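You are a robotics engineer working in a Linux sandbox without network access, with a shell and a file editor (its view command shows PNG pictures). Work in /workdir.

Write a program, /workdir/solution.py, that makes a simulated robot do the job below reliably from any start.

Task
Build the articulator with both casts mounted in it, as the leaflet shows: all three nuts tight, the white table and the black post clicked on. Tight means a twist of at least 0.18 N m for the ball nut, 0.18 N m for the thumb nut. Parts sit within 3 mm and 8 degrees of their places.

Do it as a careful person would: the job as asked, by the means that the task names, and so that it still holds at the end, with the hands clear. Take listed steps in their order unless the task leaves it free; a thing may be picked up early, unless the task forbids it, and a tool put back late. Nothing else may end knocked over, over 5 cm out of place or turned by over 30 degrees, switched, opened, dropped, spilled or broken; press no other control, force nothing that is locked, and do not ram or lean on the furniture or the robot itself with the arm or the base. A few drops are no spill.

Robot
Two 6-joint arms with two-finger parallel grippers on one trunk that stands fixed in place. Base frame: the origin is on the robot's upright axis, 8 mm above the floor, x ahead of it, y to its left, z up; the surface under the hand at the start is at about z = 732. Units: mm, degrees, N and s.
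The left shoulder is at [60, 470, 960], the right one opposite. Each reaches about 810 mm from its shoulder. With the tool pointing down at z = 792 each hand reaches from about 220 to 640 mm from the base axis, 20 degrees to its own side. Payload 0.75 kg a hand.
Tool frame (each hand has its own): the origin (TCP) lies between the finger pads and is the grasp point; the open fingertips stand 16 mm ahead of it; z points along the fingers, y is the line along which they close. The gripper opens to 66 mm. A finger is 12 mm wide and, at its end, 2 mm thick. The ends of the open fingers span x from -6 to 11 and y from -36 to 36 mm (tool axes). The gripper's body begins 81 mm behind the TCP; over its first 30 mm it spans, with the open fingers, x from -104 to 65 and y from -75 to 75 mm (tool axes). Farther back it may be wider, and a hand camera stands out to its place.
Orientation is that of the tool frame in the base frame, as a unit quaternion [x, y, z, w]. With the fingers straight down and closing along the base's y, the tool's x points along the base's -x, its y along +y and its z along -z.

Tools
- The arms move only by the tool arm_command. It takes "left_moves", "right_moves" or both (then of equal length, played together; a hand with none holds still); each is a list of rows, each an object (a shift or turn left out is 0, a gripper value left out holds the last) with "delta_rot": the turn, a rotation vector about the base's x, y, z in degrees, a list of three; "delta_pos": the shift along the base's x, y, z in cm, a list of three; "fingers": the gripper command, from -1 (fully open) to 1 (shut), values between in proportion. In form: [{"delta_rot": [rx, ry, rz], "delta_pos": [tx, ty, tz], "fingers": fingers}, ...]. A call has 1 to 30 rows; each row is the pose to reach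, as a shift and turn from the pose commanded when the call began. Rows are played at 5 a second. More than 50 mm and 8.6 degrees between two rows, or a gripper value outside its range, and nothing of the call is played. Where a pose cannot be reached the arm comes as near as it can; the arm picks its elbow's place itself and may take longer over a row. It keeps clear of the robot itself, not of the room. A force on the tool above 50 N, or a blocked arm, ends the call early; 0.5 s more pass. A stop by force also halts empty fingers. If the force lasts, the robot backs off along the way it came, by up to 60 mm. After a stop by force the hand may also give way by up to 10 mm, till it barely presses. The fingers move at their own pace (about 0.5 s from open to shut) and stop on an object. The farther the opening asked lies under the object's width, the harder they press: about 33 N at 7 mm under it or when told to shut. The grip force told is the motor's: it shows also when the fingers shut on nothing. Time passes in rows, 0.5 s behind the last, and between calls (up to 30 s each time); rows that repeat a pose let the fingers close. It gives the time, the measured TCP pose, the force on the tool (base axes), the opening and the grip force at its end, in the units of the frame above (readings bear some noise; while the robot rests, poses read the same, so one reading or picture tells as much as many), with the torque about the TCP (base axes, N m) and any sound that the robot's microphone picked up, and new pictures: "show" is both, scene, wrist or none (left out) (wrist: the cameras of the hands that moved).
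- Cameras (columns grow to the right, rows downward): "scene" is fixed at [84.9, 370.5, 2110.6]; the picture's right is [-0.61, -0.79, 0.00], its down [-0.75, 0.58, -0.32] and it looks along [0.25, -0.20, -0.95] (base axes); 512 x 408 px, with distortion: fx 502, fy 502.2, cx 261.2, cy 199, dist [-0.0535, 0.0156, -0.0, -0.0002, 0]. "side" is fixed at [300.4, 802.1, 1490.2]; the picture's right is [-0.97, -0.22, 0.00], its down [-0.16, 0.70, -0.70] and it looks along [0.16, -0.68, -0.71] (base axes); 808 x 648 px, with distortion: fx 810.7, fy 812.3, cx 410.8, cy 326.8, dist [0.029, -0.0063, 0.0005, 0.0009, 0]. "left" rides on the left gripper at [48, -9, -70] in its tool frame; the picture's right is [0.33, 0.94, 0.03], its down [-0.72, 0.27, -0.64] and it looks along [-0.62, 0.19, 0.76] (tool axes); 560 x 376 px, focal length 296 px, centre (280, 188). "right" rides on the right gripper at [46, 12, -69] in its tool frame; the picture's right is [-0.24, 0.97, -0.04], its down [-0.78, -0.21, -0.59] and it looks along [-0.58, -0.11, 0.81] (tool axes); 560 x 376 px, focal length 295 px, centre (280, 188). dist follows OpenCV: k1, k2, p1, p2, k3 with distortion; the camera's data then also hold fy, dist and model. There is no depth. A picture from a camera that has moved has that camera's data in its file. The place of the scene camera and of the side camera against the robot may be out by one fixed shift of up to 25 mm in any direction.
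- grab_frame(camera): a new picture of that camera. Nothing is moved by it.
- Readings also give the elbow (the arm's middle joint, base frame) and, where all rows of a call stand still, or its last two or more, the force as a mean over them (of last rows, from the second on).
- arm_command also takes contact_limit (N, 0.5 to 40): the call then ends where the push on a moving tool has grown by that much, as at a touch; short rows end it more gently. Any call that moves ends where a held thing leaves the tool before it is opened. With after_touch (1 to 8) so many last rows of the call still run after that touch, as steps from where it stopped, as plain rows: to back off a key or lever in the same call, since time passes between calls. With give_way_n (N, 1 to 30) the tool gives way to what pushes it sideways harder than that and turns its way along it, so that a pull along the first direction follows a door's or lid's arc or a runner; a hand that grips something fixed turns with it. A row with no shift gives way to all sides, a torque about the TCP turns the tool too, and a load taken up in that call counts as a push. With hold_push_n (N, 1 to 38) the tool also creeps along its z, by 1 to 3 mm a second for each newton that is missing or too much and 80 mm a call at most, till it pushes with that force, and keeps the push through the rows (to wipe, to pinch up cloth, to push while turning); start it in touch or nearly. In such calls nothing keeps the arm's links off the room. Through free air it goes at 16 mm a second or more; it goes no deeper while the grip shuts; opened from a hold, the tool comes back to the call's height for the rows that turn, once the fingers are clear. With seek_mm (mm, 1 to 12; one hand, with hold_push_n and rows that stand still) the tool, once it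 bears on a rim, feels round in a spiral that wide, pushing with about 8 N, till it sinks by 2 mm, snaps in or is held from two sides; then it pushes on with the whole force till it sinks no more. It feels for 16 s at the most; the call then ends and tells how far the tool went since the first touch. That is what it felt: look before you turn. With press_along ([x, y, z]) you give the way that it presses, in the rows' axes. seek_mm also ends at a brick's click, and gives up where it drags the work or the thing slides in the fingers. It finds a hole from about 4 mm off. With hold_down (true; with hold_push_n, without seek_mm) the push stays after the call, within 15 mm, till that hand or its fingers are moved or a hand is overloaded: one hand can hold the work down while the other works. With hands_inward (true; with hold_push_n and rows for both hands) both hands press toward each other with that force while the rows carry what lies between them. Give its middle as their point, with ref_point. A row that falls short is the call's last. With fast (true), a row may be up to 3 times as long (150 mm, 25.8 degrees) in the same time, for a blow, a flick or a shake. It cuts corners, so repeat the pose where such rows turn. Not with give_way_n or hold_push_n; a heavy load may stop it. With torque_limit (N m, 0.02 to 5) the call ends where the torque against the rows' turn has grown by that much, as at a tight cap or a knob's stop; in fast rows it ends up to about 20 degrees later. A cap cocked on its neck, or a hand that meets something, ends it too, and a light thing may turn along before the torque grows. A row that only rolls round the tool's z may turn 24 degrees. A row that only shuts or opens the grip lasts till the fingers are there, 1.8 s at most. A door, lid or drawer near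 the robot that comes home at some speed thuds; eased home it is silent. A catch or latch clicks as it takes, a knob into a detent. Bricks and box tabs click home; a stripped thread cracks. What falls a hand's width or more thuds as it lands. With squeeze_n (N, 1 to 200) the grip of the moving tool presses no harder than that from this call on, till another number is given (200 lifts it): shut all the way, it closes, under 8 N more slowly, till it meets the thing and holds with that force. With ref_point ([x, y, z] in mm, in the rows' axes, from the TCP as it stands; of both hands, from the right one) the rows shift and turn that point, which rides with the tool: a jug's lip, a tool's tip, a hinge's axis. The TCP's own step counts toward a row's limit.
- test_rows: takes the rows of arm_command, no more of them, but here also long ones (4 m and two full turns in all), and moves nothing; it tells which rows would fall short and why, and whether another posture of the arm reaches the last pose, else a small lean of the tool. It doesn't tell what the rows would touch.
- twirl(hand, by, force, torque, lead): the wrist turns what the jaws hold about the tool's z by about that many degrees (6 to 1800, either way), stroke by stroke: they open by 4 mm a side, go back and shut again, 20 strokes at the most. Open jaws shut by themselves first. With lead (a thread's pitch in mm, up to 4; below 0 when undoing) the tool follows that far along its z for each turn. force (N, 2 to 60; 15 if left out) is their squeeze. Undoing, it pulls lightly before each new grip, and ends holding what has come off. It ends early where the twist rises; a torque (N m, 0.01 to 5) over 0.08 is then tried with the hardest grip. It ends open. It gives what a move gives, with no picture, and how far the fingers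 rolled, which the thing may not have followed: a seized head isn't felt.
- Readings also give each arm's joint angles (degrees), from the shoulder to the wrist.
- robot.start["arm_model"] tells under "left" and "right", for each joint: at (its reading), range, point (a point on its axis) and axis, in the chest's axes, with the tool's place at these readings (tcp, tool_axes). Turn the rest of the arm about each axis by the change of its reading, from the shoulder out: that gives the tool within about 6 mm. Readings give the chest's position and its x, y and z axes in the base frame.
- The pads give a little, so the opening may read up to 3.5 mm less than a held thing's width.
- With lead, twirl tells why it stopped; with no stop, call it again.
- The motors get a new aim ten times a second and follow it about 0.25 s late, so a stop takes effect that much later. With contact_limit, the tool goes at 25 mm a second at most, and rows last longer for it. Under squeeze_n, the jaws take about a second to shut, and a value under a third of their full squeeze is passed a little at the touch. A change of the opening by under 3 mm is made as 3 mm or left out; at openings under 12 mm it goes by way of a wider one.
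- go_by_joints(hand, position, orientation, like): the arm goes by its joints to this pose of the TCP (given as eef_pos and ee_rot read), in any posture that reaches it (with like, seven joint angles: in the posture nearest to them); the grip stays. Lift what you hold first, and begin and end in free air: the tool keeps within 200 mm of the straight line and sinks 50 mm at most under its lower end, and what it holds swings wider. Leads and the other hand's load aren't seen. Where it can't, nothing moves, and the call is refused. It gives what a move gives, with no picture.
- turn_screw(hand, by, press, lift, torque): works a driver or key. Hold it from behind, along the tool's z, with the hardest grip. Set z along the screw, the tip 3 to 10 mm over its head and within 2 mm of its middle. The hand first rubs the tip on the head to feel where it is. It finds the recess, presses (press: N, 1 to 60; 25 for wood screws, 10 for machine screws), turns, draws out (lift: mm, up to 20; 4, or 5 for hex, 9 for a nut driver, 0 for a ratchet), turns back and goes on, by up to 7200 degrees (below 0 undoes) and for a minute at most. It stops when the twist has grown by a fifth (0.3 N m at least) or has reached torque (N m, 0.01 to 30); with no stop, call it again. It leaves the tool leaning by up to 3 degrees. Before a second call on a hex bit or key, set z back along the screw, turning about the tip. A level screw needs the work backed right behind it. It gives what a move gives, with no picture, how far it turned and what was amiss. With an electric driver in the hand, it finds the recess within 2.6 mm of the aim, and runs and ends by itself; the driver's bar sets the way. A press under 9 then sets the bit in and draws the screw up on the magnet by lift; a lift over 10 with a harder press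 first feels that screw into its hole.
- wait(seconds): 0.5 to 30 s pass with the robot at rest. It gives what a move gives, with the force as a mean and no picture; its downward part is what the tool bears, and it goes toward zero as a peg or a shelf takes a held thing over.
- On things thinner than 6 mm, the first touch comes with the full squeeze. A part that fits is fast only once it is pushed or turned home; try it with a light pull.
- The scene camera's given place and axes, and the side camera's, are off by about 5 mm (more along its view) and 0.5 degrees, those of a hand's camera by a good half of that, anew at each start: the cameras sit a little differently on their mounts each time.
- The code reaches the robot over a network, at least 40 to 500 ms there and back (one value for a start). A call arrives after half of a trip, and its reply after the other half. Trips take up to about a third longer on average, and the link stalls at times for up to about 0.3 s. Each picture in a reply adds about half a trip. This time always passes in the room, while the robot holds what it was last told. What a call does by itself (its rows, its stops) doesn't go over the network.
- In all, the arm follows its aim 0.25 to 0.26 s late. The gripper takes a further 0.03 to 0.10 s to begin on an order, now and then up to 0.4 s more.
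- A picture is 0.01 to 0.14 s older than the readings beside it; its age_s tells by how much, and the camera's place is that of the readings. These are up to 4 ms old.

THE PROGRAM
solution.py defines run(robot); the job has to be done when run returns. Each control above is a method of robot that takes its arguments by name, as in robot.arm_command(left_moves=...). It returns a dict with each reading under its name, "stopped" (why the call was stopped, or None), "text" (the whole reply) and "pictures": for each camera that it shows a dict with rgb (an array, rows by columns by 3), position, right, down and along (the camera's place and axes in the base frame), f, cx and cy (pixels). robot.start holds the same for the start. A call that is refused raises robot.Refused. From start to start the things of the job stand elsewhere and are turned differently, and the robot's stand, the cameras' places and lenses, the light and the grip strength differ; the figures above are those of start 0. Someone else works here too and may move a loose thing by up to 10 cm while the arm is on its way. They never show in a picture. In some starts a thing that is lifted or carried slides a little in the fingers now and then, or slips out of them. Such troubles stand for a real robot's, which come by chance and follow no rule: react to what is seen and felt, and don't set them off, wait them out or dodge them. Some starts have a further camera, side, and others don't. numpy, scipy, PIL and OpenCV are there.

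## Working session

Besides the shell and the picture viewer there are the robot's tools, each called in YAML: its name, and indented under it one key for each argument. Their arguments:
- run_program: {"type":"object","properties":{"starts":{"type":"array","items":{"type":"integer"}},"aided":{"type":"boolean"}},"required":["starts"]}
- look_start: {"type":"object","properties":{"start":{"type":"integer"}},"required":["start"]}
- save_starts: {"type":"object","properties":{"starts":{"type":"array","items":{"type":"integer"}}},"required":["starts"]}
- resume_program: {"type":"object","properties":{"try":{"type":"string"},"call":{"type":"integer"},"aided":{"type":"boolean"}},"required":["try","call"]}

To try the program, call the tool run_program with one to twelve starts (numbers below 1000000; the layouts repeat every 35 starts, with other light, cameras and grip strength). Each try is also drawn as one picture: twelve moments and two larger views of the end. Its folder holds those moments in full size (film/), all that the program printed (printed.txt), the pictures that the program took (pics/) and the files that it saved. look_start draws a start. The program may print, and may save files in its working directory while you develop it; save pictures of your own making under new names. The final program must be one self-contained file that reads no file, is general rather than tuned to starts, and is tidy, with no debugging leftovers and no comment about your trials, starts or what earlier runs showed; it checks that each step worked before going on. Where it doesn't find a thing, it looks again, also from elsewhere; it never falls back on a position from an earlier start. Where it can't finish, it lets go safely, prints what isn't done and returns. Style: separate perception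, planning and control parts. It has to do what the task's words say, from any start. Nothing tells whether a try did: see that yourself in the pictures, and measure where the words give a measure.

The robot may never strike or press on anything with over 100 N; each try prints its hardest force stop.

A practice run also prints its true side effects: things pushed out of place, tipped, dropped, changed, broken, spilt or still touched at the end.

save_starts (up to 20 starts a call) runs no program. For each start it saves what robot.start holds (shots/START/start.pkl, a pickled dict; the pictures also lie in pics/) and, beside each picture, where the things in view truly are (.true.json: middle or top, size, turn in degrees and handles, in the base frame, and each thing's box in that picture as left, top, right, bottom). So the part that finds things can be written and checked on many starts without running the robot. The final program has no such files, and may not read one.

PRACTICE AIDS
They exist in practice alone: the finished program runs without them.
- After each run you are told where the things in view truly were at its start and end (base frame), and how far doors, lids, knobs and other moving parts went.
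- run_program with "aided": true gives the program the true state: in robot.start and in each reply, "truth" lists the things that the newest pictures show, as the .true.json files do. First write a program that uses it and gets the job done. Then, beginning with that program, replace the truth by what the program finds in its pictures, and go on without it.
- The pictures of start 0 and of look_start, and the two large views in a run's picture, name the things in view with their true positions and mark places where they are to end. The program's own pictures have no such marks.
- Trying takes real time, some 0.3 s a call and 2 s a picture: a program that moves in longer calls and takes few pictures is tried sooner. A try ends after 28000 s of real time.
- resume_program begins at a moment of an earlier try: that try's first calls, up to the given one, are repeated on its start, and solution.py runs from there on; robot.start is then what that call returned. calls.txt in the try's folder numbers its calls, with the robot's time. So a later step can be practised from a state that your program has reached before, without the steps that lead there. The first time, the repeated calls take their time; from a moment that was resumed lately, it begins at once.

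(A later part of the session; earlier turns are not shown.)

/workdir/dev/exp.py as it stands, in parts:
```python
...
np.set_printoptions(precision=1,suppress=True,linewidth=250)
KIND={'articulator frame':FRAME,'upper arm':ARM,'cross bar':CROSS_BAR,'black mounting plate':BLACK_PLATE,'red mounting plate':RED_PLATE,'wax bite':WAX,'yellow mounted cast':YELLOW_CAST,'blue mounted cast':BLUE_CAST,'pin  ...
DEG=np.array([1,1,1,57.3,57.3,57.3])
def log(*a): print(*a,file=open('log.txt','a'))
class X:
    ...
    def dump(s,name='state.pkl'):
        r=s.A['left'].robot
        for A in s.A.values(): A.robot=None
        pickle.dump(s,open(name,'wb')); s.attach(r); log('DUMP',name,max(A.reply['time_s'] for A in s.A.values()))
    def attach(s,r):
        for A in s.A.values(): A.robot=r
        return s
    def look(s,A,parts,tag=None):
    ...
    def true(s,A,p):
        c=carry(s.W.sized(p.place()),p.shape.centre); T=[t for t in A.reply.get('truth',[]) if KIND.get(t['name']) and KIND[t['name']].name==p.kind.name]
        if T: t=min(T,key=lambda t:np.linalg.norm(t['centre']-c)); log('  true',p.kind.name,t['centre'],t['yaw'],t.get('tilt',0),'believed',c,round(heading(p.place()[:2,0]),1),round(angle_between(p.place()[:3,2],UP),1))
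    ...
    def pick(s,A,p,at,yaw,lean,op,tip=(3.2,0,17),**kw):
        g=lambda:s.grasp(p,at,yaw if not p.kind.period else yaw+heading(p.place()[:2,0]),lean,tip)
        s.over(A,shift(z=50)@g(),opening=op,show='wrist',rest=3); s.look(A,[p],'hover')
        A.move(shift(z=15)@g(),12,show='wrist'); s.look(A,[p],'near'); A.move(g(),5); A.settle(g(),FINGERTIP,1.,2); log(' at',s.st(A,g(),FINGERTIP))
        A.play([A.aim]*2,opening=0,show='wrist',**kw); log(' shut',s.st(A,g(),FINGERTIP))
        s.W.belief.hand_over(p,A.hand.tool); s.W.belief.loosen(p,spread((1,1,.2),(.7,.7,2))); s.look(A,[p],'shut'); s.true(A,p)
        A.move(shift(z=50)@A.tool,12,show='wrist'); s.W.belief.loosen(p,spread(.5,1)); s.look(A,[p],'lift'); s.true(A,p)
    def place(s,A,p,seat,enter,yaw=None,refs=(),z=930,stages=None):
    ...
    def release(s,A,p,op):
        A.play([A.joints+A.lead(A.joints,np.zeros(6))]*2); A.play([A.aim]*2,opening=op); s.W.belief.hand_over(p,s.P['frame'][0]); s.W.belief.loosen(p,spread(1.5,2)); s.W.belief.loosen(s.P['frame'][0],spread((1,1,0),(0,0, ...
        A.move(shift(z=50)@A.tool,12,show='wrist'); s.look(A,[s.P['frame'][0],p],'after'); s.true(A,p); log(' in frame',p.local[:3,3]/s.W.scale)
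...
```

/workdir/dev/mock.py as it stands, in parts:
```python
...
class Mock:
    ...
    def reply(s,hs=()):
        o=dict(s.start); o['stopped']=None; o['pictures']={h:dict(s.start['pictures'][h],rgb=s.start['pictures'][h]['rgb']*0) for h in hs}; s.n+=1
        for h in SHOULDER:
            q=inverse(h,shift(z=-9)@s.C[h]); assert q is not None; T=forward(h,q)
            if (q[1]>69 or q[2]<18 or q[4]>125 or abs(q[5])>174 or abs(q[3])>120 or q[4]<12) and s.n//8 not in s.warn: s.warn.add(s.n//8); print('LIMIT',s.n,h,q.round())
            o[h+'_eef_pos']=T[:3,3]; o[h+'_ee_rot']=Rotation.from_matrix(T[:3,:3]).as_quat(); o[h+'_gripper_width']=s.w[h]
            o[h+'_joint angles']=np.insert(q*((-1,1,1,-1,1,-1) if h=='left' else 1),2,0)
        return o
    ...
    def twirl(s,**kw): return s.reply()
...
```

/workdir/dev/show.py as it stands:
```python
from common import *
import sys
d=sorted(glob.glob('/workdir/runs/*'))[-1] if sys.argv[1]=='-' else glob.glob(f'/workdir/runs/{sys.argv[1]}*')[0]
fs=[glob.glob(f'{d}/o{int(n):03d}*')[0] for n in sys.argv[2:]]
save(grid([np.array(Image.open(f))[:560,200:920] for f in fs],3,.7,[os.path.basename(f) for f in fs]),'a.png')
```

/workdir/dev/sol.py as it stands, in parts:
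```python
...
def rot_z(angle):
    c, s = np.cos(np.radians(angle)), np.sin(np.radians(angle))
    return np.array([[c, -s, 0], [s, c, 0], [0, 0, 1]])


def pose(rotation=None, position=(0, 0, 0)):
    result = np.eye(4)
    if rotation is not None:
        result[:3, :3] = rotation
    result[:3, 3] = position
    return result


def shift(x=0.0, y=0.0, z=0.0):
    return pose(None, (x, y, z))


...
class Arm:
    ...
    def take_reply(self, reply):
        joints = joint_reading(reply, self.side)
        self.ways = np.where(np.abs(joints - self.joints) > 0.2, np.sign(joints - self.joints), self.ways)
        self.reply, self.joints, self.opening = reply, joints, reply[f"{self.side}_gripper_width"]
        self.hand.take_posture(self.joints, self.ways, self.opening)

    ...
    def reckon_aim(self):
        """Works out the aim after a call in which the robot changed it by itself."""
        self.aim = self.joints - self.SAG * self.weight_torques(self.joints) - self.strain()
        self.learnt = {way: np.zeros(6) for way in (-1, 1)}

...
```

```bash
cd /workdir; ./lg; cd dev; rm -f ../view/a.png; python show.py - 1 3 4 5 12 13
```

```text
fing 0.9056412706661258
fing 0.951216337323768
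cal right [-0.49 -0.13  0.21  1.41  0.04 -0.8 ] 1.0019 732.3564911686518
cal left [ 0.16  0.48 -0.8   0.65  2.29 -1.6 ] 1.0026 732.7994295469458
DUMP state.pkl 40.7
 look 0 hover  column:q0.63 s1.00 d[-0.76  0.8   0.08 -0.   -0.    0.04]
 look 1 near  column:q0.69 s1.00 d[-0.11 -0.03  0.13  0.   -0.   -0.04]
 at miss [ 0.58  0.08 -0.13] rot [-0.03  0.47 -0.14] F [1.7 0.4 4.4] w 50.0 g 0.0 
 shut miss [ 0.4  -0.54 -0.82] rot [ 0.08  0.2  -0.28] F [-0.7 -0.7  7.1] w 17.8 g 32.8 
 look 2 shut  column:q0.43 s0.95 d[-0.09 -0.24 -0.11  0.15  0.23 -0.35]
  true column [331.0, 430.0, 765.0] -33.0 1 believed [330.54 430.83 765.52] -33.4 0.3
 look 3 lift  column:q0.55 s0.95 d[ 0.    0.08  0.38  0.26 -0.37  0.38]
  true column [333.0, 430.0, 815.0] -33.0 1 believed [332.54 430.61 815.59] -33.0 0.5
 look 4 above  frame:q0.72 s0.49 d[-0.06 -0.04 -0.02  0.    0.   -0.03] column:q0.54 s0.95 d[-0.05  0.01  0.39  0.11 -0.17  0.91]
 look 5 close  frame:q0.59 s0.51 d[-0.03 -0.01 -0.06  0.    0.    0.01] column:q0.52 s0.92 d[-0.06 -0.06  0.17 -0.01 -0.02 -0.31]
  true column [507.0, 135.0, 862.0] -49.0 1 believed [506.27 136.5  863.44] -47.6 0.4
 set miss [-0.65 -0.09 -1.06] rot [0.13 0.15 0.06] F [ 16.3 -13.2  -0.3] w 17.6 g 32.7 
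 down 79 miss [-1.08  0.75 79.04] rot [0.02 0.21 0.06] F [ 3.8 -2.3  3.6] w 17.6 g 33.4 
  true column [507.0, 135.0, 857.0] -49.0 1 believed [506.37 136.2  858.32] -47.7 0.2
 down -3 miss [ 0.64 -0.04  2.78] rot [-0.01 -0.07 -0.05] F [-0.1  0.8  9.5] w 17.6 g 32.7 
  true column [508.0, 134.0, 781.0] -49.0 0 believed [507.95 135.49 782.07] -47.6 0.1
 look 6 down 
 look 7 after  frame:q0.53 s0.34 d[-0.44  0.32 -0.01  0.   -0.   -0.74] column:q0.70 s0.81 d[-1.21 -0.53 -0.15  0.29 -0.41 -0.08]
  true column [508.0, 134.0, 781.0] -49.0 0 believed [507.47 135.44 782.36] -48.4 0.6
 in frame [-53.55  53.95  16.7 ]
 look 8 hover  column:q0.68 s0.91 d[-0.18 -0.27  0.01  0.    0.   -0.03]
 look 9 near  column:q0.60 s1.00 d[ 0.07 -0.08  0.05 -0.   -0.   -0.12]
 at miss [0.31 0.36 0.17] rot [-0.   -0.13  0.35] F [ 2.3 -1.2  3.9] w 49.7 g 0.0 
 shut miss [0.29 0.76 0.09] rot [-0.11 -0.08 -0.16] F [ 0.3 -0.5  5. ] w 18.4 g 32.7 
 look 10 shut  column:q0.63 s0.94 d[-0.23 -0.35  0.01 -0.   -0.36 -0.39]
  true column [418.0, 413.0, 765.0] -156.0 0 believed [417.28 413.69 765.69] -156.5 0.4
 look 11 lift  column:q0.64 s0.94 d[ 0.06  0.01 -0.05 -0.09 -0.28 -0.61]
  true column [419.0, 415.0, 816.0] -155.0 0 believed [418.37 415.26 816.06] -156.8 0.6
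 look 12 above  frame:none column:q0.64 s0.94 d[ 0.1   0.02  0.11  0.08  0.09 -0.36]
 look 13 close  frame:none column:q0.62 s0.94 d[ 0.02 -0.01  0.   -0.01 -0.04 -0.44]
  true column [495.0, 28.0, 867.0] -171.0 0 believed [494.25  28.88 868.05] -173.1 0.3
 set miss [-0.39  0.4  -1.34] rot [-0.03  0.22 -0.08] F [ 3.7 -2.9 -5.2] w 18.4 g 33.4 
 down 79 miss [ 0.31  0.31 81.91] rot [-0.06  0.02  0.02] F [ 1.3 -1.8  3.2] w 18.4 g 32.9 
  true column [496.0, 28.0, 860.0] -171.0 0 believed [495.87  29.01 861.25] -173.1 0.1
 down -3 miss [ 1.15 -0.72  2.26] rot [ 0.   -0.27  0.01] F [ 1.4 -2.6  9.3] w 18.4 g 33.2 
  true column [496.0, 28.0, 781.0] -171.0 0 believed [496.6   28.1  781.61] -173.1 0.3
 look 14 down 
 look 15 after  frame:none column:q0.67 s0.74 d[-0.37 -0.61  0.22  0.44  1.05 -0.13]
  true column [496.0, 28.0, 781.0] -171.0 0 believed [495.96  28.46 782.87] -173.2 1.3
 in frame [54.18 55.37 17.12]
DUMP s1.pkl 123.7
```

View /workdir/view/a.png

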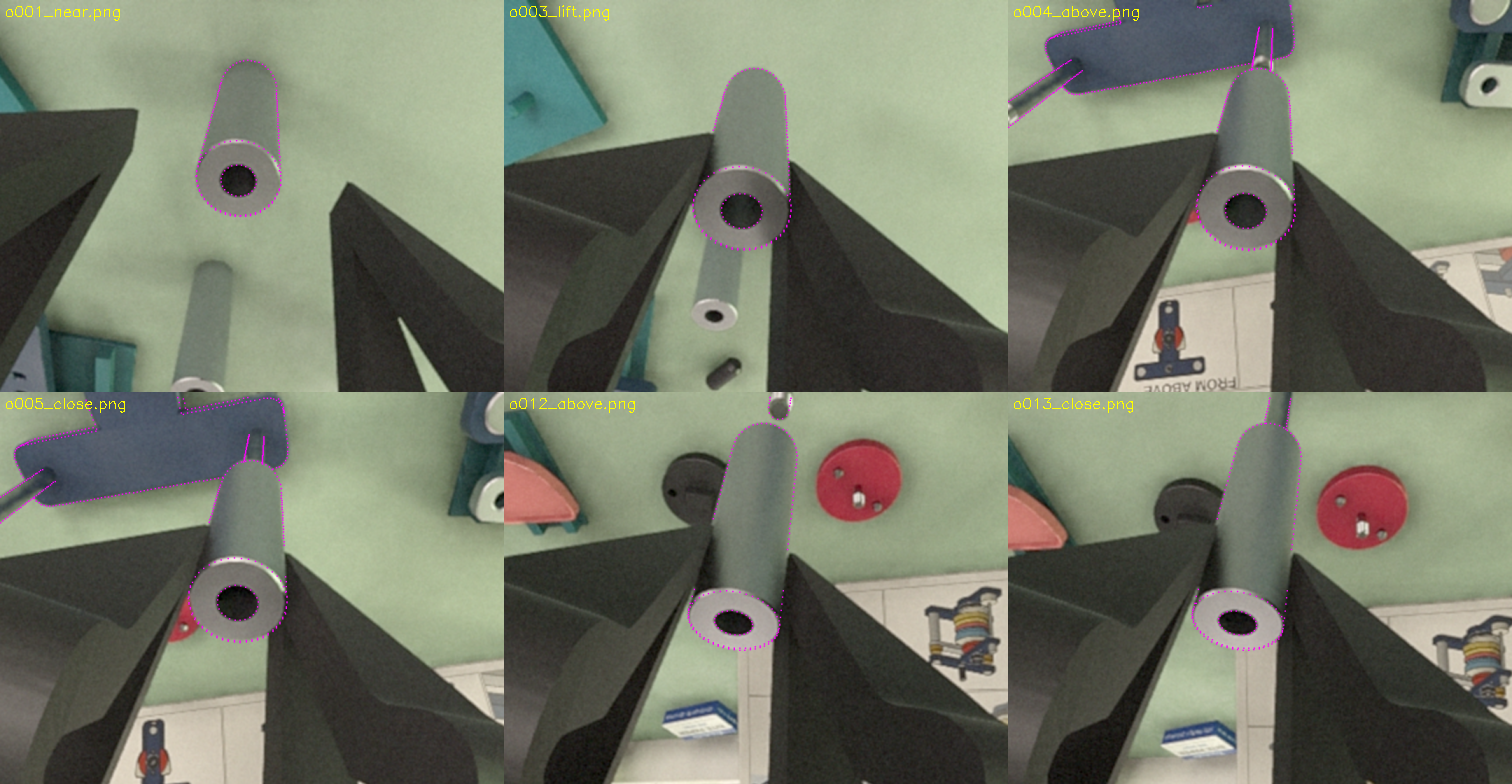

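```bash
cd /workdir/dev; cat > ../solution.py <<'E'
import sys; sys.path.insert(0,'/workdir/dev')
from exp import *
def run(robot):
    x=pickle.load(open('/workdir/runs/013_start0/s1.pkl','rb')).attach(robot); A=x.A['left']; B=x.A['right']
    c=x.P['cross bar'][0]
    x.pick(A,c,(0,0,0),180,10,36)
    x.place(A,c,pose(rot_z(180),(0,54.4,81.6)),18,refs=x.P['column']); x.release(A,c,40)
    n=x.P['ball nut'][0]
    x.pick(A,n,(0,0,2),-20,0,45,tip=(0,0,17))
    x.place(A,n,shift(-53.4,54.4,91.4),8.3,-35,refs=[c],stages=(6,2,-2))
    x.dump('s2.pkl')
    for k in range(3):
        A.take_reply(robot.twirl(hand='left',by=540,force=15,torque=.06,lead=1.0)); log(A.reply['text'][:500].replace('\n',' | ')); A.reckon_aim(); x.look(A,[],'tw'); x.true(A,n); x.true(A,x.P['frame'][0])
    log({k:v for k,v in A.reply.items() if k not in robot.start})
    x.dump('s3.pkl')
E
OPENBLAS_NUM_THREADS=1 python mock.py 0 2>&1 | tail -8; tail -2 ../runs/013_start0/calls.txt
```

```text
ok 43 182
49 121.5 s arm_command
50 123.7 s arm_command
```

resume_program:
  try: "013_start0"
  call: 50
  aided: true

```text
start 0: the program ran to its end; ended at 319 s after 39 calls; force stops 0; side effects: arti ball is still touched; picture: runs/014_start0/film.png
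truly, at the start (base frame, mm): articulator frame middle [446.0, 88.0, 782.0], turned -96.0 degrees; column middle [417.0, 413.0, 765.0], turned -156.0 degrees; column middle [331.0, 430.0, 765.0], turned -33.0 degrees; cross bar middle [581.0, 294.0, 753.0], turned 71.0 degrees; black mounting plate middle [574.0, -53.0, 740.0], turned -112.0 degrees; yellow mounted cast middle [635.0, -157.0, 751.0], turned -31.0 degrees; wax bite middle [536.0, -166.0, 752.0], turned -98.0 degrees; blue mounted cast middle [371.0, -95.0, 754.0], turned 174.0 degrees; red mounting plate middle [589.0, 48.0, 747.0], turned -54.0 degrees; upper arm middle [484.0, 305.0, 758.0], turned -104.0 degrees; incisal pin middle [397.0, 198.0, 797.0], turned -70.0 degrees; ball nut middle [337.0, 75.0, 746.0], turned 117.0 degrees; ball nut middle [286.0, 73.0, 746.0], turned -61.0 degrees; pin table middle [290.0, 163.0, 739.0], turned 175.0 degrees; thumb nut middle [450.0, -74.0, 740.0], turned 59.0 degrees; prop post middle [542.0, 405.0, 739.0], turned 141.0 degrees
truly, at the end (base frame, mm): articulator frame middle [448.0, 91.0, 782.0], turned -99.0 degrees; column middle [495.0, 30.0, 781.0], turned -161.0 degrees; column middle [511.0, 135.0, 781.0], turned -50.0 degrees; cross bar middle [503.0, 83.0, 819.0], turned 82.0 degrees; black mounting plate middle [574.0, -53.0, 740.0], turned -112.0 degrees; yellow mounted cast middle [635.0, -157.0, 751.0], turned -31.0 degrees; wax bite middle [536.0, -166.0, 752.0], turned -98.0 degrees; blue mounted cast middle [371.0, -95.0, 754.0], turned 174.0 degrees; red mounting plate middle [589.0, 48.0, 747.0], turned -54.0 degrees; upper arm middle [484.0, 305.0, 758.0], turned -104.0 degrees; incisal pin middle [397.0, 198.0, 797.0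], turned -70.0 degrees; ball nut middle [511.0, 136.0, 843.0], turned -165.0 degrees; ball nut middle [286.0, 73.0, 746.0], turned -61.0 degrees; pin table middle [290.0, 163.0, 739.0], turned 175.0 degrees; thumb nut middle [450.0, -74.0, 740.0], turned 59.0 degrees; prop post middle [542.0, 405.0, 739.0], turned 141.0 degrees
```

```bash
cd /workdir; ./lg 420 | grep -v ' look .* \(hover\|near\|lift\)'; cd dev; rm -f ../view/a.png; python show.py - 2 5 10 13 14 17
```

```text
 at miss [-0.6 -0.2 -0.1] rot [-0.1 -0.1 -0.1] F [-10.7   2.6   3.9] w 36.4 g 0.0 
 shut miss [-0.6 -0.1 -0.2] rot [-0.1 -0.  -0. ] F [-9.5  3.3  4.1] w 20.7 g 33.4 
 look 18 shut  cross bar:q0.58 s0.66 d[-0.9  0.5  0.   0.3 -0.4  0.1]
  true cross bar [581.0, 294.0, 753.0] 72.0 0 believed [579.6 293.4 753.2] 71.7 0.9
  true cross bar [580.0, 294.0, 803.0] 72.0 0 believed [578.7 294.  801.6] 71.7 0.7
 look 20 above  frame:none column:none column:none cross bar:q0.63 s0.61 d[ 0.5  0.  -0.2 -0.3  0.3 -0.1]
 look 21 close  frame:none column:none column:none cross bar:q0.68 s0.61 d[ 0.1 -0.   0.  -0.1  0.   0. ]
  true cross bar [501.0, 83.0, 842.0] 83.0 1 believed [500.7  82.8 841.4] 83.4 0.2
 set miss [ 0.1 -0.3  0.3] rot [-0.  -0.1  0.1] F [-6.7  6.6 -2.7] w 20.7 g 33.1 
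 down 11 miss [ 0.4 -0.9 11.3] rot [-0.1 -0.2  0.1] F [ 1.3 -1.2  2.6] w 20.7 g 32.8 
  true cross bar [503.0, 82.0, 832.0] 83.0 1 believed [502.4  81.5 831.6] 83.2 0.3
 down -3 miss [ 0.1 -0.4 -1.8] rot [-0.2 -0.3  0. ] F [ 2.7 -3.1  4.1] w 20.7 g 33.1 
  true cross bar [502.0, 82.0, 819.0] 83.0 1 believed [502.   82.  818.6] 83.3 0.4
 look 22 down 
 look 23 after  frame:none cross bar:q0.63 s0.58 d[ 0.9 -0.   0.6  0.4 -0.6  0.3]
  true cross bar [502.0, 82.0, 819.0] 83.0 0 believed [502.2  82.9 818.8] 83.7 0.3
 in frame [-0.2 54.6 80.1]
 at miss [ 0.1 -0.7 -0.5] rot [ 0.1 -0.  -0. ] F [-1.3  2.7  3.3] w 44.6 g 0.0 
 shut miss [ 0.4 -0.5 -0.5] rot [ 0. -0.  0.] F [-6.4  8.5  3.7] w 23.8 g 32.8 
 look 26 shut  ball nut:q0.49 s0.83 d[-0.1  0.5  0.1  0.8 -0.5  0.5]
  true ball nut [337.0, 74.0, 746.0] 117.0 0 believed [336.8  74.5 746.4] 117.7 0.9
  true ball nut [338.0, 74.0, 795.0] 117.0 0 believed [337.4  73.5 795.5] 117.3 1.8
 look 28 above  frame:none cross bar:q0.80 s0.54 d[ 0.1  0.   0.4 -0.7  0.2 -0.1] ball nut:q0.55 s0.82 d[-0.  -0.1 -0.3 -0.1  0.5 -0.1]
 look 29 close  frame:none cross bar:none ball nut:q0.53 s0.81 d[-0.   0.   0.   0.1 -0.1 -0.1]
  true ball nut [509.0, 137.0, 849.0] 102.0 1 believed [507.6 137.9 850.2] 102.4 0.2
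 set miss [-0.3  0.1 -0.3] rot [ 0.   0.1 -0. ] F [ 9.1 -6.9 -3.9] w 23.8 g 32.9 
 down 6 miss [-1.3  1.5  6.9] rot [ 0.   0.3 -0.1] F [ 2. -1. 10.] w 23.6 g 33.1 
  true ball nut [508.0, 136.0, 844.0] 102.0 0 believed [506.9 137.3 844.9] 102.3 0.3
 down 2 miss [-0.9  1.1  7. ] rot [ 0.   0.2 -0.1] F [-12.7  10.3   4.8] w 23.6 g 33.3 
  true ball nut [509.0, 136.0, 844.0] 102.0 0 believed [507.2 136.9 845. ] 102.3 0.2
 look 30 down 
DUMP s2.pkl 192.7
time_s: 263.9 | left_eef_pos: [508.6, 131.3, 855.9] | left_ee_rot: [0.996, -0.09, 0.016, 0.012] | left_ft_force: [-6.4, 4.7, -1.3] | left_mean force: [-6.55, 4.2, -1.67] | left_torque: [-0.12, -0.25, 0.02] | left_gripper_width: 58.0 | left_grip_force: 0.0 | left_joint angles: [37.0, 47.3, 0.0, 55.1, 0.1, 75.3, -153.4] | left_elbow: [268.0, 313.1, 1120.0] | right_eef_pos: [331.6, -474.2, 999.3] | right_ee_rot: [0.001,
 look 31 tw 
  true ball nut [513.0, 135.0, 843.0] -113.0 0 believed [509.7 136.4 850.7] -51.4 2.0
  true frame [449.0, 91.0, 782.0] -99.0 0 believed [446.   88.9 782.7] -96.4 0.0
time_s: 289.2 | left_eef_pos: [509.7, 131.5, 856.9] | left_ee_rot: [0.632, 0.774, 0.0, 0.022] | left_ft_force: [-2.6, 1.9, 0.0] | left_mean force: [-3.17, 2.5, -0.71] | left_torque: [-0.07, -0.11, -0.03] | left_gripper_width: 38.0 | left_grip_force: 0.0 | left_joint angles: [36.9, 47.3, 0.0, 54.9, 0.1, 75.3, -41.6] | left_elbow: [269.0, 312.9, 1119.9] | right_eef_pos: [331.6, -474.2, 999.3] | right_ee_rot: [0.001, 1.
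 look 32 tw 
  true ball nut [511.0, 135.0, 843.0] -123.0 0 believed [509.9 137.2 851.7] 60.3 1.2
  true frame [448.0, 91.0, 782.0] -99.0 0 believed [446.   88.9 782.7] -96.4 0.0
time_s: 317.6 | left_eef_pos: [509.1, 130.4, 857.2] | left_ee_rot: [0.959, -0.281, 0.022, 0.004] | left_ft_force: [-3.0, 2.5, 0.3] | left_torque: [-0.08, -0.06, 0.02] | left_gripper_width: 20.2 | left_grip_force: 12.2 | left_joint angles: [37.3, 47.3, 0.0, 54.9, -0.5, 75.3, -175.3] | left_elbow: [267.8, 312.1, 1120.0] | right_eef_pos: [331.6, -474.2, 999.4] | right_ee_rot: [0.001, 1.0, -0.012, -0.002] | right_ft_forc
 look 33 tw 
  true ball nut [511.0, 136.0, 843.0] -165.0 0 believed [511.2 135.9 852.4] -73.7 2.7
  true frame [448.0, 91.0, 782.0] -99.0 0 believed [446.   88.9 782.7] -96.4 0.0
{}
DUMP s3.pkl 318.6Traceback (most recent call last):
  File "/workdir/dev/show.py", line 4, in <module>
    fs=[glob.glob(f'{d}/o{int(n):03d}*')[0] for n in sys.argv[2:]]
        ~~~~~~~~~~~~~~~~~~~~~~~~~~~~~~~~^^^
IndexError: list index out of range
```

View /workdir/view/a.png

```text
The path /workdir/view/a.png does not exist. Please provide a valid path.
```

```bash
cd /workdir; ls; ls src dev runs; wc -l src/*.py dev/*.py; cat solution.py
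```

```text
build.sh
dev
lg
pics
runs
shots
solution.py
src
start0
view
dev:
__pycache__
arm0.py
ba.npy
ba.py
cal.py
cal2.py
cmdfit.py
common.py
crops.py
exp.py
fing.pkl
fing.py
fing2.py
fric.py
fric2.py
fric3.py
kin.py
maps.py
mfit.py
mock.py
ov.pkl
ov.py
rect.py
sfm.py
show.py
sol.py

runs:
003_start15
004_start0
005_start0
006_start0
006_start1
006_start20
007_start1
008_start21
009_start21
010_start0
011_start0
012_start0
013_start0
014_start0

src:
0_head.py
1_geometry.py
2_shapes.py
3_fit.py
4_belief.py
5_world.py
7_plan.py
8_control.py
    19 src/0_head.py
   242 src/1_geometry.py
   142 src/2_shapes.py
   142 src/3_fit.py
   116 src/4_belief.py
   149 src/5_world.py
    19 src/7_plan.py
   134 src/8_control.py
    34 dev/arm0.py
    83 dev/ba.py
    30 dev/cal.py
    39 dev/cal2.py
    21 dev/cmdfit.py
    29 dev/common.py
    20 dev/crops.py
    80 dev/exp.py
    34 dev/fing.py
    30 dev/fing2.py
    25 dev/fric.py
    14 dev/fric2.py
    17 dev/fric3.py
    30 dev/kin.py
    20 dev/maps.py
    53 dev/mfit.py
    35 dev/mock.py
     8 dev/ov.py
    23 dev/rect.py
    59 dev/sfm.py
     5 dev/show.py
   963 dev/sol.py
  2615 total
import sys; sys.path.insert(0,'/workdir/dev')
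from exp import *
def run(robot):
    x=pickle.load(open('/workdir/runs/013_start0/s1.pkl','rb')).attach(robot); A=x.A['left']; B=x.A['right']
    c=x.P['cross bar'][0]
    x.pick(A,c,(0,0,0),180,10,36)
    x.place(A,c,pose(rot_z(180),(0,54.4,81.6)),18,refs=x.P['column']); x.release(A,c,40)
    n=x.P['ball nut'][0]
    x.pick(A,n,(0,0,2),-20,0,45,tip=(0,0,17))
    x.place(A,n,shift(-53.4,54.4,91.4),8.3,-35,refs=[c],stages=(6,2,-2))
    x.dump('s2.pkl')
    for k in range(3):
        A.take_reply(robot.twirl(hand='left',by=540,force=15,torque=.06,lead=1.0)); log(A.reply['text'][:500].replace('\n',' | ')); A.reckon_aim(); x.look(A,[],'tw'); x.true(A,n); x.true(A,x.P['frame'][0])
    log({k:v for k,v in A.reply.items() if k not in robot.start})
    x.dump('s3.pkl')
```

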